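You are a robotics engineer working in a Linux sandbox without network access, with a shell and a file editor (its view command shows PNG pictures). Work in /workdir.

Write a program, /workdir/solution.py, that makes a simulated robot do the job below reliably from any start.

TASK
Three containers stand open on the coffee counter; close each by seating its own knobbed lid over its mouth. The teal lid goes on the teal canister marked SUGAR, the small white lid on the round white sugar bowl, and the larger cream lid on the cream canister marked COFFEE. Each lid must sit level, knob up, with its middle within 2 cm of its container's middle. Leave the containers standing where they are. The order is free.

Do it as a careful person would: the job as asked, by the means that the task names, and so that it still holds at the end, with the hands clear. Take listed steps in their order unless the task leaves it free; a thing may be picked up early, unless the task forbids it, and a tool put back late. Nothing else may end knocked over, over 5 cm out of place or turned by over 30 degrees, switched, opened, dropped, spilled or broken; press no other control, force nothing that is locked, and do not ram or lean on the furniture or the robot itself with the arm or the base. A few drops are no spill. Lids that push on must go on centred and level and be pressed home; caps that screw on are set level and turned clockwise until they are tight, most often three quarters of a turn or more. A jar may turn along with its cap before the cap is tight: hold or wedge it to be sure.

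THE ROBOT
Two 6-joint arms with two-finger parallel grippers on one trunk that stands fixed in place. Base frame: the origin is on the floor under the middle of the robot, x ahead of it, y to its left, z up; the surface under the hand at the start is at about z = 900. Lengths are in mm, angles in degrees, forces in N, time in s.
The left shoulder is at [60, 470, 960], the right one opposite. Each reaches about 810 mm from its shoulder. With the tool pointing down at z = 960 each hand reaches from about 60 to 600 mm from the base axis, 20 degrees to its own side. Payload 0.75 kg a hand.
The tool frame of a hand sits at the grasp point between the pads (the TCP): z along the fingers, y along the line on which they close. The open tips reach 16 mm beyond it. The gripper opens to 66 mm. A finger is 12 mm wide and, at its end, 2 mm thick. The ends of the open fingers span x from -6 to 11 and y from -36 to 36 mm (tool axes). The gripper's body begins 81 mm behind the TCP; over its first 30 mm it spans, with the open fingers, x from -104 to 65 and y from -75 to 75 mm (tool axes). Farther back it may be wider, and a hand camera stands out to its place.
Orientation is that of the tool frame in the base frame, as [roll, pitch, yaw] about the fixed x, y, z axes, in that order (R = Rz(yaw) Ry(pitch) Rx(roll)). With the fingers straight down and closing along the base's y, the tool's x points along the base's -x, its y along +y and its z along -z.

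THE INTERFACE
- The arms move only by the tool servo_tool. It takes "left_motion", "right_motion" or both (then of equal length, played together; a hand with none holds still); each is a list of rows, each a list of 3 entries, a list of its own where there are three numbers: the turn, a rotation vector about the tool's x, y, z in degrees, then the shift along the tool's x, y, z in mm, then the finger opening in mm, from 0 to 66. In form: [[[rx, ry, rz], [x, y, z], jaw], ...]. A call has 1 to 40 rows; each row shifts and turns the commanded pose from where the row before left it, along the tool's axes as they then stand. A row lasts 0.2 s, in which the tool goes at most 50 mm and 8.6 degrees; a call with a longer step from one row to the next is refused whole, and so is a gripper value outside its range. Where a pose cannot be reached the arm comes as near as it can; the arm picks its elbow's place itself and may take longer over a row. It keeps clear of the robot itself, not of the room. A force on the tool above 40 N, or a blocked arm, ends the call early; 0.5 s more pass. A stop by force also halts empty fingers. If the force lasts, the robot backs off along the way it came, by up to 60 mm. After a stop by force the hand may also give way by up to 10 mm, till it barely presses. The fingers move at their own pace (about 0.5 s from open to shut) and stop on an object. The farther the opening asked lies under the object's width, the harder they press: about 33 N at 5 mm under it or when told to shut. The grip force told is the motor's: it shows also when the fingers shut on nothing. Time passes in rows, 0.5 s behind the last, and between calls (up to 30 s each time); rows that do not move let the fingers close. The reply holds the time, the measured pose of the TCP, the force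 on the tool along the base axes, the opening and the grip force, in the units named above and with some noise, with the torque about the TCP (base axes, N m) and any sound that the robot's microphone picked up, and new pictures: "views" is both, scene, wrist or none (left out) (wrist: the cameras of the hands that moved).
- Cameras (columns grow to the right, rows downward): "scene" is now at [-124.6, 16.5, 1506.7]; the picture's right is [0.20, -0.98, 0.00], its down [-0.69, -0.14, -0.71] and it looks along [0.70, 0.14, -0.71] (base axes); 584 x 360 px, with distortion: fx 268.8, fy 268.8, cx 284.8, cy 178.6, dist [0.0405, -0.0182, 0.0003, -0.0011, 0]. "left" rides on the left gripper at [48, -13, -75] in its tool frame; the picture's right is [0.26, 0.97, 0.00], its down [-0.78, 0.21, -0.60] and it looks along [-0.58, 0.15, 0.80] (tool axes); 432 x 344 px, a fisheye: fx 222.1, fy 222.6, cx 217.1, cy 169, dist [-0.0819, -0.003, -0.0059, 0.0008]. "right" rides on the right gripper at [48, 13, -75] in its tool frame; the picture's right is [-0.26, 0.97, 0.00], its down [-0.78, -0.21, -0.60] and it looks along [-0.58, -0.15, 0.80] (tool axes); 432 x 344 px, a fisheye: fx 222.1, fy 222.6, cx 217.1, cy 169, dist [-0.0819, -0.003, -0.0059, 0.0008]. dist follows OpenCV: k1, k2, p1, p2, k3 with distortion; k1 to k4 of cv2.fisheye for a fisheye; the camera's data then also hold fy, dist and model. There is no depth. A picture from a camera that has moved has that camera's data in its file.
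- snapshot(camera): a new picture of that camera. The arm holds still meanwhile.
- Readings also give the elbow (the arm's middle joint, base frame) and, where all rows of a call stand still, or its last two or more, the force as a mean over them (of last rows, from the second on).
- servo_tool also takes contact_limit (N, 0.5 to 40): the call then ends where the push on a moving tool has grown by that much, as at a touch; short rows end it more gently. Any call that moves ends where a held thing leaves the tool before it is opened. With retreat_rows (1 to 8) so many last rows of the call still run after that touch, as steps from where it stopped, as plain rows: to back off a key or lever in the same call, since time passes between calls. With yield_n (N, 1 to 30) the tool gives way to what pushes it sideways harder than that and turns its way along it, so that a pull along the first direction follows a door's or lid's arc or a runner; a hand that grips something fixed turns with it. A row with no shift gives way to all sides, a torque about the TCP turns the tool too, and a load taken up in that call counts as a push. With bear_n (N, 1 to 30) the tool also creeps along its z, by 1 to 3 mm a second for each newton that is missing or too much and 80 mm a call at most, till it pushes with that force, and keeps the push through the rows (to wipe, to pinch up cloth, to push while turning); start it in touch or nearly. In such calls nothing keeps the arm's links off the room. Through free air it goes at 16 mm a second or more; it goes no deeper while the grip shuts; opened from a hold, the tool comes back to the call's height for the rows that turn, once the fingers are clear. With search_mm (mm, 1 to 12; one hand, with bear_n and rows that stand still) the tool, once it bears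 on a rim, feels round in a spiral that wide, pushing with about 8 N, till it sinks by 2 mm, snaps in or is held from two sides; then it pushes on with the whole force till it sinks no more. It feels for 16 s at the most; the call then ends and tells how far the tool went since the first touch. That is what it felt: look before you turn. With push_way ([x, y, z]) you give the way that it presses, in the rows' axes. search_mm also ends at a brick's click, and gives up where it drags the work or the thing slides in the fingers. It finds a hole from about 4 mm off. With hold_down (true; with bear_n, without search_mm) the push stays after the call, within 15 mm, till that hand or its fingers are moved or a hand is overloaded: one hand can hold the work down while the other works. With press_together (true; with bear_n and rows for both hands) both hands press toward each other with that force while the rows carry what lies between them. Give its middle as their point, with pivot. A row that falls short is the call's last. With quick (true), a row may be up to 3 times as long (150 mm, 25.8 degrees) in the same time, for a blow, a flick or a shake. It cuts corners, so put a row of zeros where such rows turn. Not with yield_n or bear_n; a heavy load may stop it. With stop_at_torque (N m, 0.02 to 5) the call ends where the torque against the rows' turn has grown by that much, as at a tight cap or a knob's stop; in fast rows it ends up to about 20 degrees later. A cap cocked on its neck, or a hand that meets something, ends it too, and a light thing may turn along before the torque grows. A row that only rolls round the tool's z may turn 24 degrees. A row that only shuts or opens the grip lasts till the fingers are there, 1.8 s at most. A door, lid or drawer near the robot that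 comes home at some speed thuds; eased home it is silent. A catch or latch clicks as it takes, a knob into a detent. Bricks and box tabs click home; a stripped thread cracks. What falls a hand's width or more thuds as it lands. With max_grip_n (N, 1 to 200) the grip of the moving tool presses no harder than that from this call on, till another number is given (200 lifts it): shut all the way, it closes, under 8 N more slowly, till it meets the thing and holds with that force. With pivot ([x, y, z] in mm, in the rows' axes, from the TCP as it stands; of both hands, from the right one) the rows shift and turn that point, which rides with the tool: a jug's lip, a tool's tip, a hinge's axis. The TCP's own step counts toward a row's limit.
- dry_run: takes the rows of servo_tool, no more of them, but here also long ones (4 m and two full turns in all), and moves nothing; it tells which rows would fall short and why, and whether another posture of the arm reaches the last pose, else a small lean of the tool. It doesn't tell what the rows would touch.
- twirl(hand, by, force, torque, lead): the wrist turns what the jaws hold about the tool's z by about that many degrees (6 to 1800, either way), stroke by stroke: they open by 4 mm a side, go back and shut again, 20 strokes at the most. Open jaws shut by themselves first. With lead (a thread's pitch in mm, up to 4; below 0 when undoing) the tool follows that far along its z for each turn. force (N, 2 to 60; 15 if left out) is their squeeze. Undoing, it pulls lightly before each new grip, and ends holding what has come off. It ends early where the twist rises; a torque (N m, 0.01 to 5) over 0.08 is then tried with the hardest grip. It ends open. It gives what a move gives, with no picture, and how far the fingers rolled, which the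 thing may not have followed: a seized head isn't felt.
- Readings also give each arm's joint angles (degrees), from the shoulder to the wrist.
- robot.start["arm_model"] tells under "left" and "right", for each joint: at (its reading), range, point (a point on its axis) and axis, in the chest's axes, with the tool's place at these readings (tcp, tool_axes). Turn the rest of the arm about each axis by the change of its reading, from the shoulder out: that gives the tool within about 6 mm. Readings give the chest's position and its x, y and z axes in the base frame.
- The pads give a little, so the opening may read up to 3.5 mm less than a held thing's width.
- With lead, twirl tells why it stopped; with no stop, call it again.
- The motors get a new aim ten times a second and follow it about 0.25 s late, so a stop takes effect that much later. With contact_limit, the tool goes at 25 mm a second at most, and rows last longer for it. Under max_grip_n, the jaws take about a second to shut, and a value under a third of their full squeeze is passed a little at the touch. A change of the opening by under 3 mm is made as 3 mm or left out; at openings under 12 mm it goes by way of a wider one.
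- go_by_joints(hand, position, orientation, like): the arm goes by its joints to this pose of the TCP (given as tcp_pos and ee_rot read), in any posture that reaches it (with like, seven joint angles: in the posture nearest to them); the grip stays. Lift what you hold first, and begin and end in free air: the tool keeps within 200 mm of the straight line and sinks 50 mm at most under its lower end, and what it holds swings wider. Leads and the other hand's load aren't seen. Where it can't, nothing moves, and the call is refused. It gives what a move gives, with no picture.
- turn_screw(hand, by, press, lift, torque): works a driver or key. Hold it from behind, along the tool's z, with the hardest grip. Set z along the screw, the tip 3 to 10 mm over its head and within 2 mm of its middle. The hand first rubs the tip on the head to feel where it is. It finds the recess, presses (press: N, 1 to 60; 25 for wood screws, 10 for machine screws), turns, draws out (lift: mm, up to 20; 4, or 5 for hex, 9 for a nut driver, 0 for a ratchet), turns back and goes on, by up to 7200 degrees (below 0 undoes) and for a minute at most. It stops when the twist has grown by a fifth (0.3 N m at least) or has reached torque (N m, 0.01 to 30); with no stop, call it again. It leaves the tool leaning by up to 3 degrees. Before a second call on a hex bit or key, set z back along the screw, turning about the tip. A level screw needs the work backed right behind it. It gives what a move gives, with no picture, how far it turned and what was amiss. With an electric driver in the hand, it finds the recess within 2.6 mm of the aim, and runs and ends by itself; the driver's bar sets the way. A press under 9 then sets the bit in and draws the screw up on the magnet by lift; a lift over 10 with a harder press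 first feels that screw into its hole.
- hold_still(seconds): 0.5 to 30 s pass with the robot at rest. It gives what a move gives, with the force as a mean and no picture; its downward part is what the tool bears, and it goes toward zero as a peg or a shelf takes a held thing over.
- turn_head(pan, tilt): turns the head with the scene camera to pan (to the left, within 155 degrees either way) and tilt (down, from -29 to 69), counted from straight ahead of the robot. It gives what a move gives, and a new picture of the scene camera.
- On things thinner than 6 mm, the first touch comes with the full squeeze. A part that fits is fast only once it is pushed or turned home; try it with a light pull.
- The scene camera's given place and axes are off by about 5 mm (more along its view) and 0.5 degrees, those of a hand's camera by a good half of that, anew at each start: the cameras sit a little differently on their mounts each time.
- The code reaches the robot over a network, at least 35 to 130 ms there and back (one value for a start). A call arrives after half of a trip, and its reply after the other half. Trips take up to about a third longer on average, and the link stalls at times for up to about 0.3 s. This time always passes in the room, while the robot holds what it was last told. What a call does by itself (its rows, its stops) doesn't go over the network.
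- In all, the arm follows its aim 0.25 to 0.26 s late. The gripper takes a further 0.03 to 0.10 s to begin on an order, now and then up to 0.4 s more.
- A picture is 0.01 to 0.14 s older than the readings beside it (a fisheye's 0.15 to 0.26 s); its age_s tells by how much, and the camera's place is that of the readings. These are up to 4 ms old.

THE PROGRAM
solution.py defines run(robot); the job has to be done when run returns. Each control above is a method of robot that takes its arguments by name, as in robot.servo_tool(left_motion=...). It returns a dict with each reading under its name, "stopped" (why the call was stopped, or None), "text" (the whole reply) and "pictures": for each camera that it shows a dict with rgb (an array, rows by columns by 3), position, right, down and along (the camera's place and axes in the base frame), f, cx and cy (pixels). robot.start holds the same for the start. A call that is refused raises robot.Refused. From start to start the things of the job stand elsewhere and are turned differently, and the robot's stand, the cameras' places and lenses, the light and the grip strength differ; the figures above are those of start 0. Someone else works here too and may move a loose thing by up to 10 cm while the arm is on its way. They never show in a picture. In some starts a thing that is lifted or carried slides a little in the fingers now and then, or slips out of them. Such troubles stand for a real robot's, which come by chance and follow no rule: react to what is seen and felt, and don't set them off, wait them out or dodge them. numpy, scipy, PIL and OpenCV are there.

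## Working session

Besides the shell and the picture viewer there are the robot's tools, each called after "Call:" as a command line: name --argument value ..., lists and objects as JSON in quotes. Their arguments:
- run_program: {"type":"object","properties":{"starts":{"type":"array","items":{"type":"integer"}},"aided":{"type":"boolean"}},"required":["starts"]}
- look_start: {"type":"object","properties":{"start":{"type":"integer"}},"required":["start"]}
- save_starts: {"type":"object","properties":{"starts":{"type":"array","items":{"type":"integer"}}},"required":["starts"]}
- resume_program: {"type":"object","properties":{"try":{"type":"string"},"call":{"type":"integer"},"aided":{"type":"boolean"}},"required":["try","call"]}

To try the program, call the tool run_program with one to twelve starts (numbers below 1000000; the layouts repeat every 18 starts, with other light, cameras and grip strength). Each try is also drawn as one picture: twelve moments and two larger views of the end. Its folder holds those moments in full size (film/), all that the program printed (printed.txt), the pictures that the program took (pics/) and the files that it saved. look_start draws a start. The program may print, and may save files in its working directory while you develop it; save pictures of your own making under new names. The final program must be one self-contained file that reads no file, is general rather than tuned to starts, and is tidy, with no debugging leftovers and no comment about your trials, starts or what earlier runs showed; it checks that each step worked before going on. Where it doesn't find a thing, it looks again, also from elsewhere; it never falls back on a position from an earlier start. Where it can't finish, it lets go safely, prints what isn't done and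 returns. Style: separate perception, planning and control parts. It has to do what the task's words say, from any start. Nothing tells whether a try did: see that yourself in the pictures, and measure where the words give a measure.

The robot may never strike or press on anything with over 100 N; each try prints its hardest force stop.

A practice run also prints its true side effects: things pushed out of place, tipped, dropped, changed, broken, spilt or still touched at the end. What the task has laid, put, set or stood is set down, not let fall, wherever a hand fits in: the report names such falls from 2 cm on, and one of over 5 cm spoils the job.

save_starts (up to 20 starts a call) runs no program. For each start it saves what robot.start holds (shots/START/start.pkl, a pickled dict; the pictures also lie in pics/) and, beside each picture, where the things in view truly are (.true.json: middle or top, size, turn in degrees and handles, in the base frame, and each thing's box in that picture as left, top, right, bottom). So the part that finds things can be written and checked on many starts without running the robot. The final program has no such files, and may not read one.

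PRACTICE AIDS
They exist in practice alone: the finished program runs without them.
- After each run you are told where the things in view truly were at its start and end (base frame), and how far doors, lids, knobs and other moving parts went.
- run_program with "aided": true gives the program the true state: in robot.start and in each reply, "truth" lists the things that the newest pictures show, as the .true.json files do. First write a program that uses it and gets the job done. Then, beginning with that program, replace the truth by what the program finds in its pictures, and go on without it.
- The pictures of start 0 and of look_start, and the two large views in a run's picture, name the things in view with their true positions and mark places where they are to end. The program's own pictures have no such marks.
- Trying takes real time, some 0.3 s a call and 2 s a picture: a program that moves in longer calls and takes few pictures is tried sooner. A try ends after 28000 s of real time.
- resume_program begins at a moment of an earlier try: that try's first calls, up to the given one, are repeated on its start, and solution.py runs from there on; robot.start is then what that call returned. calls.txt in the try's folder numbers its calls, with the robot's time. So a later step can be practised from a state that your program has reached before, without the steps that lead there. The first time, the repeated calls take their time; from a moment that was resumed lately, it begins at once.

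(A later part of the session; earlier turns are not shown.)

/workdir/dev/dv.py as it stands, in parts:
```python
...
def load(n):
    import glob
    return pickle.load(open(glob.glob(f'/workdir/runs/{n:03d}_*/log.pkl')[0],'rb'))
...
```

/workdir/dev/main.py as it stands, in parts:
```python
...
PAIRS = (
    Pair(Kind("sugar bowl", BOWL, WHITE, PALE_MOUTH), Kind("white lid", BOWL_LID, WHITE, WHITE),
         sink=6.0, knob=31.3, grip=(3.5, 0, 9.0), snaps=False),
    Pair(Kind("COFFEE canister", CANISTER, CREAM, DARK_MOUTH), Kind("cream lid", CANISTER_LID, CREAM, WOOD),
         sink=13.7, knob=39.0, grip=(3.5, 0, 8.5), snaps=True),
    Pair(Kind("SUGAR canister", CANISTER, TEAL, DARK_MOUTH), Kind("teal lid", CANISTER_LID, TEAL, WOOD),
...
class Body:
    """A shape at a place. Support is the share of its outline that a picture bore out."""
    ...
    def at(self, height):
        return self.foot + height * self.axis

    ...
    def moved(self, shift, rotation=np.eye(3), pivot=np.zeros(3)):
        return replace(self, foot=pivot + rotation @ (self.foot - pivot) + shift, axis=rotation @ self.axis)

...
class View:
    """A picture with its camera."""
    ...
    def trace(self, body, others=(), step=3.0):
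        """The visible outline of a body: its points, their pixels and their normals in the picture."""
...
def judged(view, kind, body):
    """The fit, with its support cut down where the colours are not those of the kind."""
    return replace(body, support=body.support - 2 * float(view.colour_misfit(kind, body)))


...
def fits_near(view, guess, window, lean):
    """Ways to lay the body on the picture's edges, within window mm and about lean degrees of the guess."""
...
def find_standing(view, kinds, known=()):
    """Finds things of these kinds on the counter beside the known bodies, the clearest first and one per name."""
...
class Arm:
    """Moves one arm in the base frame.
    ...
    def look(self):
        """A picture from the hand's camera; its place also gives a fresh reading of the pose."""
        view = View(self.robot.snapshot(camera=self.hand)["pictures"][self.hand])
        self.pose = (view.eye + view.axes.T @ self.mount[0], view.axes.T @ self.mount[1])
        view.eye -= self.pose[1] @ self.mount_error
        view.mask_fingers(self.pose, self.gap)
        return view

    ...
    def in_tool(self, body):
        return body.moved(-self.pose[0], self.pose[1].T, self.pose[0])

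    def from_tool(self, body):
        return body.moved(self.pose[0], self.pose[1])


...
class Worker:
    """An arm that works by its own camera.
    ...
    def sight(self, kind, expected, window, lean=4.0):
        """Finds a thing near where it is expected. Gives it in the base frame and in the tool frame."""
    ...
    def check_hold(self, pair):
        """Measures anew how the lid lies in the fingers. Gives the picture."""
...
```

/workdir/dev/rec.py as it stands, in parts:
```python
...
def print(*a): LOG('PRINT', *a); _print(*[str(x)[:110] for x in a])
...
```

```bash
cd /workdir/dev && cat > off.py <<'E'
"""Replays hand pictures of a run made without the recorder."""
import sys,glob,json,numpy as np,pickle,cv2
from scipy.spatial.transform import Rotation
import main as M
np.set_printoptions(precision=1,suppress=True,linewidth=200)
def pic(d,n,cam='*'):
    f=glob.glob(f'/workdir/runs/{d}/pics/{n:03d}_{cam}.json')[0]; j=json.load(open(f)); j['rgb']=cv2.imread(f[:-4]+'png')[...,::-1].copy(); return j
class Fake:
    def __init__(s,d,ref): s.d=d; s.start=pickle.load(open(f'/workdir/runs/{ref}/log.pkl','rb'))[0][1]; s.n=0
    def snapshot(s,camera): return {'pictures':{camera:pic(s.d,s.n,camera)}}
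def draw(view,rgb,bodies,cols=((0,255,0),(0,0,255),(255,0,0))):
    im=cv2.resize(np.ascontiguousarray(rgb[...,::-1]),None,fx=1.5,fy=1.5,interpolation=cv2.INTER_CUBIC)
    for b,c in zip(bodies,cols):
        for p in view.trace(b)[1][::2]: cv2.circle(im,tuple(np.round((p+.5)*1.5-.5).astype(int).tolist()),1,c,-1)
    return im
E
cat > o1.py <<'E'
from off import *
P=[p for p in M.PAIRS if 'cream' in p.lid.name][0]
R=Fake('026_start2032','027_start2032'); w=M.Worker(M.Arm(R,'right')); ims=[]
for sc,seq in ((165,(167,169,170)),(210,(216,219,221))):
    f=M.find_standing(M.View(pic(R.d,sc)),[p.container for p in M.PAIRS]+[M.PAIRS[0].closed]+[P.lid]); b=f[P.container.name]; print('head',b.foot,b.support)
    for n,win in zip(seq,(40,12,8)):
        R.n=n; v=w.arm.look(); g=w.arm.from_tool(w.arm.in_tool(b).moved(0,w.skew.T))
        F=sorted([M.judged(v,P.container,x) for x in M.fits_near(v,g,win,4.0)],key=lambda x:-x.support)
        print(n,[(x.foot.round().tolist(),round(x.support,2)) for x in F[:4]])
        b,seen=w.sight(P.container,b,win); print('   ->',b.foot,np.degrees(w.arm.from_tool(seen).axis[:2]))
        if n in(170,221): ims.append(draw(v,pic(R.d,n)['rgb'],F[:1]))
cv2.imwrite('mo.png',np.hstack(ims)[:300])
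R=Fake('026_start2033','027_start2033'); w=M.Worker(M.Arm(R,'right'))
b=M.Body(P.lid.shape,np.array([320.,-300,900]))
for n,win in zip((164,166,171,174),(40,12,8,8)):
    R.n=n; b,seen=w.sight(P.lid,b,win); print(n,b.foot,seen.at(P.knob),np.degrees(seen.axis),round(seen.support,2))
w.held=seen.moved(-seen.at(P.knob)*[0,1,0]); w.arm.gap=19.7
for n in (176,178,181,183,187):
    R.n=n; v=w.arm.look(); F=[w.arm.in_tool(x) for x in M.fits_near(v,w.arm.from_tool(w.held),8,7)]
    w.check_hold(P); print(n,w.held.at(P.knob),np.degrees(w.held.axis),round(w.held.support,2),'| stay',np.degrees(F[0].axis),round(F[0].support,2))
E
python3 o1.py; sed -n 55,140p p1.py
```

```text
head [490.2 -60.9 900. ] 0.8981218994196106
167 [([497.0, -57.0, 900.0], np.float64(0.92)), ([497.0, -57.0, 900.0], np.float64(0.92)), ([495.0, -57.0, 899.0], np.float64(0.64)), ([503.0, -54.0, 877.0], np.float64(0.54))]
   -> [487.7 -56.9 898.2] [-2.6 -0.1]
169 [([494.0, -57.0, 900.0], np.float64(0.89)), ([494.0, -57.0, 900.0], np.float64(0.89)), ([505.0, -57.0, 894.0], np.float64(0.61)), ([483.0, -57.0, 906.0], np.float64(0.61))]
   -> [487.7 -56.9 899.3] [-2.6 -0.1]
170 [([494.0, -57.0, 900.0], np.float64(0.89)), ([494.0, -57.0, 900.0], np.float64(0.89)), ([494.0, -57.0, 899.0], np.float64(0.79)), ([497.0, -49.0, 894.0], np.float64(0.62))]
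   -> [487.7 -57.3 899.4] [-2.6 -0.2]
head [527.2 -58.4 900. ] 0.8953940242134789
216 [([534.0, -54.0, 900.0], np.float64(0.89)), ([534.0, -54.0, 900.0], np.float64(0.89)), ([541.0, -43.0, 890.0], np.float64(0.61)), ([549.0, -51.0, 879.0], np.float64(0.53))]
   -> [524.3 -54.3 898.2] [-2.9 -0. ]
219 [([531.0, -55.0, 900.0], np.float64(0.87)), ([531.0, -55.0, 900.0], np.float64(0.87)), ([542.0, -55.0, 894.0], np.float64(0.65)), ([525.0, -55.0, 903.0], np.float64(0.64))]
   -> [524.6 -54.6 899.5] [-2.8  0.1]
221 [([530.0, -54.0, 900.0], np.float64(0.84)), ([530.0, -54.0, 900.0], np.float64(0.84)), ([534.0, -54.0, 898.0], np.float64(0.61)), ([536.0, -47.0, 896.0], np.float64(0.58))]
   -> [524.5 -54.2 900. ] [-2.6  0.1]
164 [ 324.9 -301.6  892.5] [ 8.1 -5.9 95.3] [-31.6   1.8 -47.8] 0.78
166 [ 323.4 -303.   892.6] [20.  -2.3 28.9] [-31.    2.1 -48.2] 0.8
171 [ 323.2 -303.2  892.9] [ 7.7 -0.8 14.2] [-30.5   2.  -48.4] 0.83
174 [ 323.1 -303.   893. ] [3.8 1.  8.9] [-30.3   2.  -48.6] 0.78
176 [ 3.2 -0.5  8.4] [-31.    1.7 -48.2] 0.87 | stay [-31.    1.7 -48.2] 0.87
178 [ 9.6  0.2 17.6] [-30.5   8.7 -47.7] 0.86 | stay [-25.    2.3 -51.5] 0.41
181 [ 9.9  0.3 17.9] [-30.1  11.2 -47.5] 0.85 | stay [-30.1  11.2 -47.5] 0.85
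183 [ 9.8  0.1 18. ] [-30.2  11.  -47.4] 0.85 | stay [-30.1  11.2 -47.5] 0.82
187 [ 9.9  0.4 17.9] [-30.   11.4 -47.5] 0.83 | stay [-30.   11.4 -47.5] 0.83
# ----------------------------------------------------------------------------------------------

@dataclass(frozen=True)
class Shape:
    """A body of revolution. All entries are (radius, height above the foot)."""
    parts: tuple        # profiles, from the bottom up
    skin: tuple         # a circle that shows the thing's own colour
    spot: tuple         # a circle on its knob or in its mouth
    lip: tuple = None   # the inner edge of an open mouth

    @property
    def radius(self):
        return max(r for r, _ in self.parts[0])

    @property
    def height(self):
        return self.parts[-1][-1][1]

    @property
    def tall(self):
        return self.height > self.radius


CANISTER = Shape(parts=(((47.5, 0), (48.4, 1.5), (48, 90)),), skin=(48, 70), spot=(20, 90), lip=(47.6, 90.2))
BOWL = Shape(parts=(((28, 0), (35.5, 12), (42, 22), (44.5, 31), (44.2, 39), (41.4, 49), (37.5, 59), (39, 63.5),
                     (37.6, 65)),), skin=(43, 44), spot=(20, 65), lip=(35.6, 64.3))
CANISTER_LID = Shape(parts=(((50.5, 0), (50.5, 16.1), (47.1, 19.8), (30, 23.2), (5, 25.5)),
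                            ((6.6, 34), (10, 36.3), (10.7, 38.6), (9.8, 42.4), (7.6, 43.9))),
                     skin=(32, 23), spot=(4, 41))
BOWL_LID = Shape(parts=(((38.6, 6.5), (39, 8.2), (38.3, 9.9), (25, 14.9), (6, 19.5)),
                        ((6.2, 25), (8.9, 28), (9.5, 31.3), (8.8, 34), (5.1, 36))),
                 skin=(26, 14), spot=(4, 33))
JUG = Shape(parts=(((42, 0), (44, 6), (34, 110)),), skin=(40, 50), spot=(15, 110), lip=(33.5, 110.2))
JUG_WITH_HANDLE = replace(JUG, parts=(((82, 0), (82, 97)), ((48, 97), (48, 110))))

# Colours are ranges of (lightness, redness, yellowness), relative to the counter.
TEAL = ((-1.1, -1.2, -1.0), (-0.15, -0.35, -0.2))
CREAM = ((-0.3, -0.06, -0.09), (0.25, 0.06, 0.1))
WHITE = ((-0.15, -0.14, -0.45), (0.35, 0.02, -0.08))
WOOD = ((-0.7, 0.15, 0.2), (0.0, 0.5, 0.75))
STEEL = ((-1.2, -0.15, -0.35), (0.0, 0.15, 0.2))
DARK_MOUTH = ((-1.6, -0.35, -0.6), (-0.6, 0.06, 0.0))
PALE_MOUTH = ((-0.75, -0.15, -0.45), (-0.25, 0.02, -0.1))


@dataclass(frozen=True)
class Kind:
    name: str
    shape: Shape
    skin: tuple
    spot: tuple


@dataclass(frozen=True)
class Pair:
    """A container and its lid."""
    container: Kind
    lid: Kind
    sink: float     # how far the foot of the seated lid lies below the rim
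    knob: float     # height of the knob's widest part above the lid's foot
    grip: tuple     # where the knob belongs in the tool frame
    snaps: bool     # whether the lid goes over the rim and is pressed home, or just lies in the mouth

    @property
    def seat(self):
        return self.container.shape.height - self.sink

    @property
    def closed(self):
        """The container with the lid on, as one thing."""
        lid, container = self.lid.shape, self.container.shape
        *parts, (skin, spot) = (tuple((r, z + self.seat) for r, z in part)
                                for part in (*lid.parts, (lid.skin, lid.spot)))
        return replace(self.lid, name=self.container.name, shape=Shape((*container.parts, *parts), skin, spot))


PAIRS = (
    Pair(Kind("sugar bowl", BOWL, WHITE, PALE_MOUTH), Kind("white lid", BOWL_LID, WHITE, WHITE),
         sink=6.0, knob=31.3, grip=(3.5, 0, 9.0), snaps=False),
    Pair(Kind("COFFEE canister", CANISTER, CREAM, DARK_MOUTH), Kind("cream lid", CANISTER_LID, CREAM, WOOD),
         sink=13.7, knob=39.0, grip=(3.5, 0, 8.5), snaps=True),
    Pair(Kind("SUGAR canister", CANISTER, TEAL, DARK_MOUTH), Kind("teal lid", CANISTER_LID, TEAL, WOOD),
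         sink=13.7, knob=39.0, grip=(3.5, 0, 8.5), snaps=True),
)
MILK_JUG = Kind("milk jug", JUG, STEEL, STEEL)
```

View /workdir/dev/mo.png

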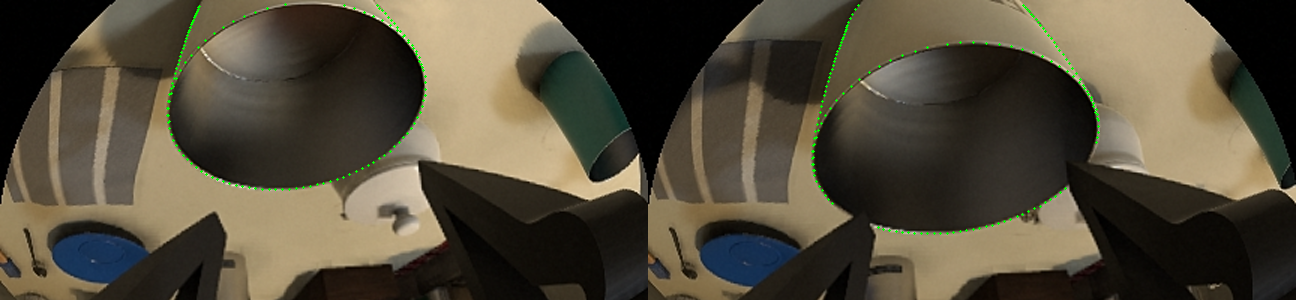

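```bash
cd /workdir; md5sum solution.py; wc -l solution.py dev/p?.py; ls dev runs | head -150; cat dev/build.sh
```

```text
de1288579240119ca3353f0450532562  solution.py
  1310 solution.py
   217 dev/p1.py
   324 dev/p2.py
   293 dev/p3.py
   476 dev/p4.py
     8 dev/pl.py
    12 dev/pz.py
  2640 total
dev:
build.sh
calib.py
cam.py
ds.py
dv.py
e1.py
e2.py
ed.py
exlib.py
f1.py
f10.py
f2.py
f3.py
f4.py
f5.py
f6.py
f7.py
f8.py
f9.py
final_v1.py
final_v2.py
hs.py
inj.py
inj2.py
inj3.py
inj4.py
k1.py
k2.py
k3.py
k4.py
kin.py
main.py
mo.png
mo.py
mo1.png
o1.py
off.py
p1.py
p2.py
p3.py
p4.py
pl.py
probe.py
pz.py
rec.py
rp.py
s.sh
show.py
sn.py
t1.py
t10.py
t2.py
t3.py
t4.py
t5.py
t6.py
t7.py
t8.py
t9.py
tools_list.py
tr.py
v.sh
vis.py
x1.py
x2.py

runs:
002_start0
003_start0
004_start4
006_start4
007_start1
007_start17
007_start8
008_start8
009_start8
010_start14
010_start2
010_start7
011_start10
011_start2
011_start3
011_start5
011_start6
011_start9
012_start11
012_start12
012_start13
012_start15
012_start16
012_start6
013_start12
013_start13
013_start17
013_start19
013_start22
013_start8
014_start23
014_start26
014_start27
014_start41
014_start44
014_start8
015_start0
015_start1
015_start7
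016_start16
016_start17
016_start3
017_start1008
017_start1009
017_start1010
017_start1011
017_start1012
017_start1013
017_start1014
017_start1015
017_start1016
018_start1017
018_start1018
018_start1019
018_start1020
018_start1021
018_start1022
018_start1023
018_start1024
018_start1025
019_start1021
020_start1021
021_start1021
022_start1021
023_start0
023_start1021
024_start0
024_start1021
024_start16
025_start2016
025_start2017
025_start2018
025_start2019
025_start2020
025_start2021
025_start2022
025_start2023
025_start2024
026_start2025
026_start2026
026_start2027
026_start2028
cd /workdir/dev; cat p1.py p2.py p3.py p4.py > main.py; if [ "$1" = final ]; then cp main.py ../solution.py; else cat main.py rec.py $1 > ../solution.py; fi
```

```bash
cd /workdir; cat dev/p1.py dev/p2.py
```

```text
"""Closes two canisters and a sugar bowl, each with its own knobbed lid.

The head camera finds the things. As the hands' readings are off by more than a lid's play, the
empty hand first measures the mouth from the very pose in which it will set the lid on. It then
takes the lid by the knob, measures it in the fingers with the same camera, seats it and checks it.

Lengths are in mm. Poses are (position, rotation matrix) in the base frame.
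"""
import itertools
import re
from contextlib import suppress
from dataclasses import dataclass, field, replace

import cv2
import numpy as np
from scipy.spatial.transform import Rotation

UP = np.array([0.0, 0.0, 1.0])
HANDS = ("left", "right")
COUNTER = 900.0
WORK_AREA = ((160, 760), (-540, 540))


class Trouble(Exception):
    """A step did not work out as planned."""


def unit(v):
    return v / (np.linalg.norm(v, axis=-1, keepdims=True) + 1e-12)


def turn(rotvec):
    return Rotation.from_rotvec(rotvec).as_matrix()


def rotvec_of(matrix):
    return Rotation.from_matrix(matrix).as_rotvec()


def angle_between(a, b):
    return float(np.degrees(np.arctan2(np.linalg.norm(np.cross(a, b)), np.dot(a, b))))


def swing(a, b):
    """The smallest rotation that takes direction a to direction b."""
    return turn(unit(np.cross(a, b)) * np.radians(angle_between(a, b)))


def level_distance(a, b):
    return np.linalg.norm((a - b)[..., :2], axis=-1)


# ----------------------------------------------------------------------------------------------
# The things
# ----------------------------------------------------------------------------------------------

@dataclass(frozen=True)
class Shape:
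    """A body of revolution. All entries are (radius, height above the foot)."""
    parts: tuple        # profiles, from the bottom up
    skin: tuple         # a circle that shows the thing's own colour
    spot: tuple         # a circle on its knob or in its mouth
    lip: tuple = None   # the inner edge of an open mouth

    @property
    def radius(self):
        return max(r for r, _ in self.parts[0])

    @property
    def height(self):
        return self.parts[-1][-1][1]

    @property
    def tall(self):
        return self.height > self.radius


CANISTER = Shape(parts=(((47.5, 0), (48.4, 1.5), (48, 90)),), skin=(48, 70), spot=(20, 90), lip=(47.6, 90.2))
BOWL = Shape(parts=(((28, 0), (35.5, 12), (42, 22), (44.5, 31), (44.2, 39), (41.4, 49), (37.5, 59), (39, 63.5),
                     (37.6, 65)),), skin=(43, 44), spot=(20, 65), lip=(35.6, 64.3))
CANISTER_LID = Shape(parts=(((50.5, 0), (50.5, 16.1), (47.1, 19.8), (30, 23.2), (5, 25.5)),
                            ((6.6, 34), (10, 36.3), (10.7, 38.6), (9.8, 42.4), (7.6, 43.9))),
                     skin=(32, 23), spot=(4, 41))
BOWL_LID = Shape(parts=(((38.6, 6.5), (39, 8.2), (38.3, 9.9), (25, 14.9), (6, 19.5)),
                        ((6.2, 25), (8.9, 28), (9.5, 31.3), (8.8, 34), (5.1, 36))),
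                 skin=(26, 14), spot=(4, 33))
JUG = Shape(parts=(((42, 0), (44, 6), (34, 110)),), skin=(40, 50), spot=(15, 110), lip=(33.5, 110.2))
JUG_WITH_HANDLE = replace(JUG, parts=(((82, 0), (82, 97)), ((48, 97), (48, 110))))

# Colours are ranges of (lightness, redness, yellowness), relative to the counter.
TEAL = ((-1.1, -1.2, -1.0), (-0.15, -0.35, -0.2))
CREAM = ((-0.3, -0.06, -0.09), (0.25, 0.06, 0.1))
WHITE = ((-0.15, -0.14, -0.45), (0.35, 0.02, -0.08))
WOOD = ((-0.7, 0.15, 0.2), (0.0, 0.5, 0.75))
STEEL = ((-1.2, -0.15, -0.35), (0.0, 0.15, 0.2))
DARK_MOUTH = ((-1.6, -0.35, -0.6), (-0.6, 0.06, 0.0))
PALE_MOUTH = ((-0.75, -0.15, -0.45), (-0.25, 0.02, -0.1))


@dataclass(frozen=True)
class Kind:
    name: str
    shape: Shape
    skin: tuple
    spot: tuple


@dataclass(frozen=True)
class Pair:
    """A container and its lid."""
    container: Kind
    lid: Kind
    sink: float     # how far the foot of the seated lid lies below the rim
    knob: float     # height of the knob's widest part above the lid's foot
    grip: tuple     # where the knob belongs in the tool frame
    snaps: bool     # whether the lid goes over the rim and is pressed home, or just lies in the mouth

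    @property
    def seat(self):
        return self.container.shape.height - self.sink

    @property
    def closed(self):
        """The container with the lid on, as one thing."""
        lid, container = self.lid.shape, self.container.shape
        *parts, (skin, spot) = (tuple((r, z + self.seat) for r, z in part)
                                for part in (*lid.parts, (lid.skin, lid.spot)))
        return replace(self.lid, name=self.container.name, shape=Shape((*container.parts, *parts), skin, spot))


PAIRS = (
    Pair(Kind("sugar bowl", BOWL, WHITE, PALE_MOUTH), Kind("white lid", BOWL_LID, WHITE, WHITE),
         sink=6.0, knob=31.3, grip=(3.5, 0, 9.0), snaps=False),
    Pair(Kind("COFFEE canister", CANISTER, CREAM, DARK_MOUTH), Kind("cream lid", CANISTER_LID, CREAM, WOOD),
         sink=13.7, knob=39.0, grip=(3.5, 0, 8.5), snaps=True),
    Pair(Kind("SUGAR canister", CANISTER, TEAL, DARK_MOUTH), Kind("teal lid", CANISTER_LID, TEAL, WOOD),
         sink=13.7, knob=39.0, grip=(3.5, 0, 8.5), snaps=True),
)
MILK_JUG = Kind("milk jug", JUG, STEEL, STEEL)


@dataclass
class Body:
    """A shape at a place. Support is the share of its outline that a picture bore out."""
    shape: Shape
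    foot: np.ndarray
    axis: np.ndarray = field(default_factory=UP.copy)
    support: float = 0.0

    def at(self, height):
        return self.foot + height * self.axis

    @property
    def top(self):
        return self.at(self.shape.height)

    def moved(self, shift, rotation=np.eye(3), pivot=np.zeros(3)):
        return replace(self, foot=pivot + rotation @ (self.foot - pivot) + shift, axis=rotation @ self.axis)

    def hides(self, points, eye, grow=-0.6):
        """Which points the body, thickened by grow, covers from the eye."""
        rays = eye - points
        steps = np.minimum(np.geomspace(1.0, 260.0, 50)[:, None], np.linalg.norm(rays, axis=1))
        probe = points + unit(rays) * steps[..., None] - self.foot
        z = probe @ self.axis
        r = np.sqrt(np.maximum((probe * probe).sum(-1) - z * z, 0))
        hidden = np.zeros(len(points), bool)
        for part in self.shape.parts:
            radii, heights = np.array(part).T
            within = (z > heights[0] - grow) & (z < heights[-1] + grow)
            hidden |= (within & (r < np.interp(z, heights, radii) + grow)).any(0)
        return hidden

    def outline(self, eye, spacing):
        """Points and tangents along the edges that the body shows to the eye."""
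        height = (eye - self.foot) @ self.axis
        toward = eye - self.at(height)
        reach = np.linalg.norm(toward) + 1e-6
        curves = [half_silhouette(part, reach, height) for part in self.shape.parts]
        if self.shape.lip:
            curves.append([((*self.shape.lip, 0), (*self.shape.lip, np.radians(72)))])
        points, tangents = map(np.vstack, zip(*(mirrored_samples(curve, spacing) for curve in curves)))
        frame = np.array([toward / reach, np.cross(self.axis, toward / reach), self.axis])
        points = points @ frame + self.foot
        shown = ~self.hides(points, eye)
        return points[shown], unit(tangents @ frame)[shown]


def half_silhouette(profile, reach, height):
    """One side of a profile's silhouette, as pieces between (radius, height, azimuth from the eye)."""
    r, z = np.array(profile, float).T
    cosine = (r[:-1] - np.diff(r) / np.diff(z) * (z[:-1] - height)) / reach
    limb = np.r_[np.pi * (height < z[0]), np.arccos(np.clip(cosine, -1, 1)), np.pi * (height > z[-1])]
    pieces = []
    for i in range(len(r)):
        pieces.append(((r[i], z[i], limb[i]), (r[i], z[i], limb[i + 1])))
        if i + 1 < len(r) and abs(cosine[i]) < 1:
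            pieces.append(((r[i], z[i], limb[i + 1]), (r[i + 1], z[i + 1], limb[i + 1])))
    return pieces


def mirrored_samples(pieces, spacing):
    """Evenly spaced points and tangents along such pieces and along their mirror image."""
    first, last = np.array(pieces, float).transpose(1, 0, 2)
    change = last - first
    length = np.sqrt(change[:, 0] ** 2 + change[:, 1] ** 2 + (first[:, 0] * change[:, 2]) ** 2) + 1e-9
    ends = np.cumsum(length)
    count = max(5, int(ends[-1] / spacing))
    along = (np.arange(count) + 0.5) / count * ends[-1]
    k = np.searchsorted(ends, along)
    r, z, phi = (last[k] - change[k] * ((ends[k] - along) / length[k])[:, None]).T
    dr, dz, dphi = change[k].T
    c, s = np.cos(phi), np.sin(phi)
    points, tangents = np.c_[r * c, r * s, z], np.c_[dr * c - r * s * dphi, dr * s + r * c * dphi, dz]
    return np.vstack([points, points * [1, -1, 1]]), np.vstack([tangents, tangents * [1, -1, 1]])


# ----------------------------------------------------------------------------------------------
# Perception
# ----------------------------------------------------------------------------------------------

# Convex pieces round one finger, in the tool frame with y counted from its pad.
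FINGER = (((13, -1, 18), (13, 6, 18), (-4, -1, 18), (-12, -1, -60), (24, 24, -28), (0, 40, -80)),
          ((22, 20, -26), (22, 44, -26), (0, 60, -80), (-12, 20, -60)))
# The outline of a finger's end as the hand's camera sees it, counted in the same way.
FINGER_END = ((-9.2, 0, -25), (-1.4, 0, 16), (9.6, -0.9, 16), (14.8, 12.9, -12))
OPPONENT = np.float32([[1 / 3, 1.5, 0.75], [1 / 3, -1.5, 0.75], [1 / 3, 0, -1.5]])
# Close up, the hand shades what it looks at and little counter is in view, so colours range more widely.
CLOSE_UP_LEEWAY = ((-0.9, -0.08, -0.15), (0.12, 0.06, 0.2))
FISHEYE_FIELD = 0.94    # radius of the usable picture, in focal lengths
SURE = 0.5              # support from which a fit is believed


def sample(image, pixels, method=cv2.INTER_LINEAR):
    if pixels.size == 0:
        return np.zeros(pixels.shape[:-1] + image.shape[2:])
    grid = np.clip(pixels, -1e3, 1e4).astype(np.float32).reshape(-1, pixels.shape[-2], 2)
    return cv2.remap(image, grid, None, method).reshape(pixels.shape[:-1] + image.shape[2:])


def doubled(directions):
    """Directions with their angle doubled, so that opposite ones become equal."""
    x, y = directions[..., 0], directions[..., 1]
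    return np.stack([x * x - y * y, 2 * x * y], -1)


def counter_grid(step):
    (x0, x1), (y0, y1) = WORK_AREA
    x, y = np.meshgrid(np.arange(x0, x1, step), np.arange(y0, y1, step), indexing="ij")
    return np.dstack([x, y, np.full(x.shape, COUNTER)])


class View:
    """A picture with its camera."""

    def __init__(self, picture):
        self.eye = np.array(picture["position"], float)
        self.axes = Rotation.from_matrix([picture["right"], picture["down"], picture["along"]]).as_matrix()
        self.focal = np.array([picture["f"], picture.get("fy", picture["f"])])
        self.centre = np.array([picture["cx"], picture["cy"]])
        self.dist = np.r_[picture.get("dist", []), np.zeros(5)]
        self.fisheye = picture.get("model") == "fisheye"

        self.rgb = np.asarray(picture["rgb"], np.float32) + 25
        self.colour = np.log(self.rgb) @ OPPONENT
        smooth = cv2.GaussianBlur(self.colour, (0, 0), 0.9)
        gx, gy = cv2.Scharr(smooth, -1, 1, 0) / 32, cv2.Scharr(smooth, -1, 0, 1) / 32
        xx, yy, xy = (gx * gx).sum(-1), (gy * gy).sum(-1), (gx * gy).sum(-1)
        contrast = (xx + yy + cv2.GaussianBlur(xx + yy, (0, 0), 2.0)) / 2
        self.edges = np.dstack([xx - yy, 2 * xy]) / (contrast + 0.015 ** 2)[..., None]

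        self.clear = np.zeros(self.rgb.shape[:2], np.uint8)
        self.clear[3:-3, 3:-3] = 1
        if self.fisheye:
            rows, columns = np.indices(self.rgb.shape[:2])
            self.clear[np.hypot(columns - self.centre[0], rows - self.centre[1]) > FISHEYE_FIELD * self.focal[0]] = 0
        self.counter_colour = self.measure_counter()

    def measure_counter(self):
        pixels = self.project(counter_grid(10.0)).reshape(-1, 2)
        colours = sample(self.colour, pixels[self.shows(pixels)])
        if len(colours) < 20:
            colours = self.colour[self.clear > 0]
        return np.median(colours[colours[:, 0] >= np.percentile(colours[:, 0], 60)], axis=0)

    def project(self, points):
        x, y, z = np.moveaxis((points - self.eye) @ self.axes.T, -1, 0)
        k = self.dist
        if self.fisheye:
            r = np.hypot(x, y) + 1e-9
            t = np.arctan2(r, z)
            t2 = np.minimum(t * t, 2.0)
            gain = t * (1 + t2 * (k[0] + t2 * (k[1] + t2 * (k[2] + t2 * k[3])))) / r
            u, v = x * gain, y * gain
        else:
            x, y = x / np.maximum(z, 1.0), y / np.maximum(z, 1.0)
            r2 = np.minimum(x * x + y * y, 3.0)
            gain = 1 + r2 * (k[0] + r2 * (k[1] + r2 * k[4]))
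            u = x * gain + 2 * k[2] * x * y + k[3] * (r2 + 2 * x * x)
            v = y * gain + 2 * k[3] * x * y + k[2] * (r2 + 2 * y * y)
        return np.stack([u, v], -1) * self.focal + self.centre

    def shows(self, pixels):
        return sample(self.clear, pixels, cv2.INTER_NEAREST) > 0

    def pixel_size(self, point):
        return np.linalg.norm(point - self.eye) / self.focal[0]

    def mask_fingers(self, pose, gap):
        between = np.linspace(0, 1, 6)[:, None]
        for side, piece in itertools.product((1, -1), FINGER):
            corners = (np.array(piece) + [0, gap / 2, 0]) * [1, side, 1] @ pose[1].T + pose[0]
            for a, b, c in itertools.combinations(corners, 3):
                border = np.vstack([a + between * (b - a), b + between * (c - b), c + between * (a - c)])
                cv2.fillPoly(self.clear, [np.round(self.project(border)).astype(np.int32)], 0)

    def mask_hull(self, points):
        cv2.fillConvexPoly(self.clear, cv2.convexHull(np.round(self.project(points)).astype(np.int32)), 0)

    def normals(self, points, tangents):
        along = unit(self.project(points + 0.1 * tangents) - self.project(points))
        return np.c_[-along[:, 1], along[:, 0]]

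    def trace(self, body, others=(), step=3.0):
        """The visible outline of a body: its points, their pixels and their normals in the picture."""
        points, tangents = body.outline(self.eye, step * self.pixel_size(body.top))
        pixels = self.project(points)
        shown = self.shows(pixels)
        for other in others:
            shown &= ~other.hides(points, self.eye, 1.5 * self.pixel_size(other.top))
        if shown.mean() < 0.35:
            shown[:] = False
        return points[shown], pixels[shown], self.normals(points, tangents)[shown]

    def edge_offsets(self, pixels, normals, span):
        """Where edges cross each normal, and how clear they are, from 0 to 1."""
        offsets = np.arange(-span - 1.5, span + 1.51, 0.5)
        along = np.c_[normals[:, 1], -normals[:, 0]][:, None]
        across = pixels[:, None] + offsets[:, None] * normals[:, None]
        profile = sum(sample(self.rgb, across + t * along, cv2.INTER_CUBIC) for t in (-1.5, -0.5, 0.5, 1.5))
        profile = profile / (profile.mean(1, keepdims=True) + 1) @ OPPONENT
        change = (profile[:, 4:] + profile[:, 3:-1] - profile[:, 1:-3] - profile[:, :-4]) / 3
        slope = np.linalg.norm(change, axis=-1)
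        before, here, after = slope[:, :-2], slope[:, 1:-1], slope[:, 2:]
        shift = 0.25 * (before - after) / np.minimum(before - 2 * here + after, -1e-9)
        strongest = cv2.dilate(here, np.ones((1, 11), np.uint8)) + 1e-9
        strength = ((here >= before) & (here > after)) * here ** 2 / (here ** 2 + 0.012 ** 2) * here / strongest
        bloom = 1.2 * change[:, 1:-1, 0]    # blur lets the bright side of an edge spread over the dark one
        return offsets[3:-3] + np.clip(shift, -0.5, 0.5) + bloom, strength

    def colour_misfit(self, kind, body, shifts=np.zeros(3)):
        """How far the colours at the body, or at shifted copies of it, lie outside those of the kind."""
        toward = unit(np.cross(body.axis, np.cross(self.eye - body.foot, body.axis)))
        misfit = 0.0
        for (radius, height), arc, (low, high) in ((kind.shape.skin, 0.7, kind.skin),
                                                   (kind.shape.spot, 2.8, kind.spot)):
            angles = np.linspace(-arc, arc, 9)[:, None]
            circle = body.at(height) + radius * (np.cos(angles) * toward + np.sin(angles) * np.cross(body.axis, toward))
            pixels = self.project(circle + shifts[..., None, :])
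            seen = sample(self.colour, pixels) - self.counter_colour
            seen = np.median(np.where(self.shows(pixels)[..., None], seen, np.add(low, high) / 2), axis=-2)
            low, high = np.array([low, high]) + np.array(CLOSE_UP_LEEWAY) * self.fisheye
            misfit = misfit + np.abs(seen - np.clip(seen, low, high)) @ [0.6, 1, 0.8]
        return misfit


def finger_shift(view, pose, gap):
    """How far, in the tool frame, the dark fingers appear from where the camera's data put them."""
    corners, counts = np.array(FINGER_END) + [0, gap / 2, 0], (14, 6, 12)
    points = np.vstack([np.linspace(a, b, 2 * n + 1)[1::2] for a, b, n in zip(corners, corners[1:], counts)])
    tangents = np.repeat(unit(np.diff(corners, axis=0)), counts, axis=0)
    points = np.vstack([points, points * [1, -1, 1]]) @ pose[1].T + pose[0]
    outward = view.normals(points, np.vstack([-tangents, tangents * [1, -1, 1]]) @ pose[1].T)
    lightness, shift = np.sqrt(view.rgb.mean(-1)), np.zeros(3)
    for step, reach in ((2.0, 4.0), (0.7, 2.0), (0.2, 1.2)):
        shifts = shift + step * np.array(list(itertools.product(range(-5, 6), repeat=3)))
        pixels = view.project(points + (shifts @ pose[1].T)[:, None])
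        contrast = sample(lightness, pixels + reach * outward) - sample(lightness, pixels - reach * outward)
        shift = shifts[np.tanh(contrast / 4).mean(1).argmax()]
    return shift


def refine(view, body, prior, spread, lean, others=(), widths=(3, 2, 1.5, 1, 0.8, 0.8)):
    """Pulls a body's outline onto the nearest edges. Spread and lean (degrees) tie it to the prior."""
    first = unit(np.cross(prior.axis, [0.0, 1.0, 0.1]))
    hinges = np.array([first, np.cross(prior.axis, first)])
    stiffness = np.diag(np.r_[np.ones(3) / spread, np.ones(2) / np.radians(lean)] ** 2)
    for width in widths:
        points, pixels, normals = view.trace(body, others)
        if len(points) < 12:
            return replace(body, support=0.0)
        pull = np.stack([((view.project(points + 0.1 * e) - pixels) * normals).sum(1) * 10 for e in np.eye(3)], 1)
        jacobian = np.c_[pull, np.cross(points - body.foot, pull) @ hinges.T]
        offsets, strength = view.edge_offsets(pixels, normals, np.ceil(2 * width + 2))
        drift = np.r_[body.foot - prior.foot, hinges @ np.cross(prior.axis, body.axis)]
        step = np.zeros(5)
        for _ in range(4):
            liking = strength * np.exp(-0.5 * ((offsets - (jacobian @ step)[:, None]) / width) ** 2)
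            chosen = offsets[np.arange(len(points)), liking.argmax(1)]
            weighted = jacobian.T * liking.max(1) / width ** 2
            step = np.linalg.solve(weighted @ jacobian + stiffness, weighted @ chosen - stiffness @ drift)
        body = Body(body.shape, body.foot + step[:3], turn(step[3:] @ hinges) @ body.axis, liking.max(1).mean())
    return body


def judged(view, kind, body):
    """The fit, with its support cut down where the colours are not those of the kind."""
    return replace(body, support=body.support - 2 * float(view.colour_misfit(kind, body)))


def best_of(fits):
    best = max(fits, key=lambda body: body.support, default=None)
    return best if best and best.support >= SURE else None


def likely_shifts(view, body, window, count):
    """Shifts within the window that lay the body's outline on edges."""
    points, _, normals = view.trace(body, step=6.0)
    if len(points) < 10:
        return []
    size = view.pixel_size(points.mean(0))
    sight = unit(points.mean(0) - view.eye)
    right = unit(np.cross(view.axes[1], sight))
    lateral, deep = (step * np.arange(-(window // step), window // step + 1)
                     for step in (max(2.5 * size, window / 20), 14 * size * size + 2))
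    grid = np.stack(np.meshgrid(lateral, lateral, deep), -1).reshape(-1, 3)
    shifts = grid @ np.array([right, np.cross(sight, right), sight])
    edges = cv2.GaussianBlur(view.edges * view.clear[..., None], (0, 0), 1.2)
    scores = np.concatenate([(sample(edges, view.project(points + chunk[:, None])) * doubled(normals)).sum((1, 2))
                             for chunk in np.array_split(shifts, len(shifts) // 2000 + 1)])
    found = []
    for _ in range(count):
        best = np.argmax(scores)
        found.append(shifts[best])
        scores[np.linalg.norm((grid - grid[best]) * [1, 1, 0.3], axis=1) < 6 * size] = -np.inf
    return found


def fits_near(view, guess, window, lean):
    """Ways to lay the body on the picture's edges, within window mm and about lean degrees of the guess."""
    starts = [guess]
    for tilt in np.arange(7, lean + 1, 7):
        for azimuth in np.linspace(0, 2 * np.pi, 6, endpoint=False) + tilt:
            hinge = unit(np.cross(guess.axis, [np.cos(azimuth), np.sin(azimuth), 0]))
            starts.append(guess.moved(0, turn(np.radians(tilt) * hinge), guess.top))
    return [refine(view, guess, guess, window, lean)] + [
        refine(view, start.moved(shift), start, window, lean)
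        for start in starts for shift in likely_shifts(view, start, window, 5 if start is guess else 2)]


def locate(view, kind, guess, window, lean):
    """The thing of this kind near the guess, or None."""
    return best_of([judged(view, kind, fit) for fit in fits_near(view, guess, window, lean)])


def sweep(view, kind, count=4):
    """The likeliest places of an upright thing anywhere on the counter."""
    grid = counter_grid(4.0)
    scores = np.zeros(grid.shape[:2], np.float32)
    edges = view.edges * view.clear[..., None]
    for i, j in itertools.product(range(0, grid.shape[0], 25), range(0, grid.shape[1], 25)):
        tile = grid[i:i + 25, j:j + 25]
        body = Body(kind.shape, tile.mean((0, 1)))
        points, tangents = body.outline(view.eye, 8.0)
        met = sample(edges, view.project(points + (tile - body.foot)[:, :, None]))
        score = np.maximum((met * doubled(view.normals(points, tangents))).sum(-1), -0.3).mean(-1)
        promising = score > 0.1
        if promising.any():
            score[promising] -= view.colour_misfit(kind, body, tile[promising] - body.foot)
        scores[i:i + 25, j:j + 25] = score
    peaks = np.argwhere((scores == cv2.dilate(scores, np.ones((7, 7), np.uint8))) & (scores > 0.1))
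    return [Body(kind.shape, grid[i, j]) for i, j in sorted(peaks, key=lambda p: -scores[tuple(p)])[:count]]


def fit_standing(view, guess, others=()):
    """Fits a thing that stands upright on the counter close to the guess."""
    body = refine(view, guess, guess, 10.0, 0.2, others, widths=(1.5, 1, 0.8))
    sight = body.foot - view.eye
    return replace(body, foot=body.foot + sight * (COUNTER - body.foot[2]) / sight[2], axis=UP)


def overlap(a, b):
    return level_distance(a.foot, b.foot) < a.shape.radius + b.shape.radius - 18


def find_standing(view, kinds, known=()):
    """Finds things of these kinds on the counter beside the known bodies, the clearest first and one per name."""
    guesses = [(kind, guess) for kind in kinds for guess in sweep(view, kind)]
    found = {}
    while True:
        others = [*known, *found.values()]
        fits = [(kind, judged(view, kind, fit_standing(view, guess, others))) for kind, guess in guesses
                if kind.name not in found and not any(overlap(guess, other) for other in others)]
        kind, body = max(fits, key=lambda fit: fit[1].support, default=(None, None))
        if body is None or body.support < SURE:
            return found
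        found[kind.name] = body


def half_seen(view, kind, others):
    """Matches on the counter, even poor ones, away from the things that are clearly seen. The best come first."""
    fits = [judged(view, kind, fit_standing(view, guess, others)) for guess in sweep(view, kind, 8)
            if not any(overlap(guess, other) for other in others if other.support > 0.7)]
    return [fit for fit in sorted(fits, key=lambda fit: -fit.support) if fit.support > 0.3]


def has_moved(view, body, others):
    """Whether a thing that was seen on the counter is now seen to have left its place."""
    if body.support < SURE or len(view.trace(body, others)[0]) < 16:
        return False
    fit = fit_standing(view, body, others)
    return fit.support < 0.3 or level_distance(fit.foot, body.foot) > 6


def rim_under(view, pair, rim, lid):
    """Where the rim lies now, as far as the container shows under the hovering lid."""
    shape = pair.container.shape
    guess = Body(shape, rim.at(-shape.height), rim.axis)
    seen = refine(view, guess, guess, np.array([5, 5, 0.1]), 0.1, [lid], widths=(6, 4, 3, 2, 1.5, 1, 0.8))
    if seen.support < 0.6:
        return rim
    above = (lid.foot - rim.foot) @ rim.axis
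    return rim.moved((seen.top - rim.foot + above * rim.axis) * [1, 1, 0])


def gap_under(pair, lid, rim):
    """How far the highest point of the lid's edge stands above its seat."""
    slant = lid.shape.radius * np.linalg.norm(np.cross(lid.axis, rim.axis))
    return (lid.foot - rim.foot) @ rim.axis + pair.sink + slant


def bare_spots(view, radius):
    """Places where the picture shows nothing but counter within the radius."""
    grid = counter_grid(4.0)
    pixels = view.project(grid)
    plain = np.all(np.abs(sample(view.colour, pixels) - view.counter_colour) < (0.45, 0.08, 0.16), axis=-1)
    plain &= view.shows(pixels) & (np.linalg.norm(sample(view.edges, pixels), axis=-1) < 0.9)
    room = 4.0 * cv2.distanceTransform(np.pad(plain, 1).astype(np.uint8), cv2.DIST_L2, 5)[1:-1, 1:-1]
    return grid[::5, ::5][room[::5, ::5] > radius]
```

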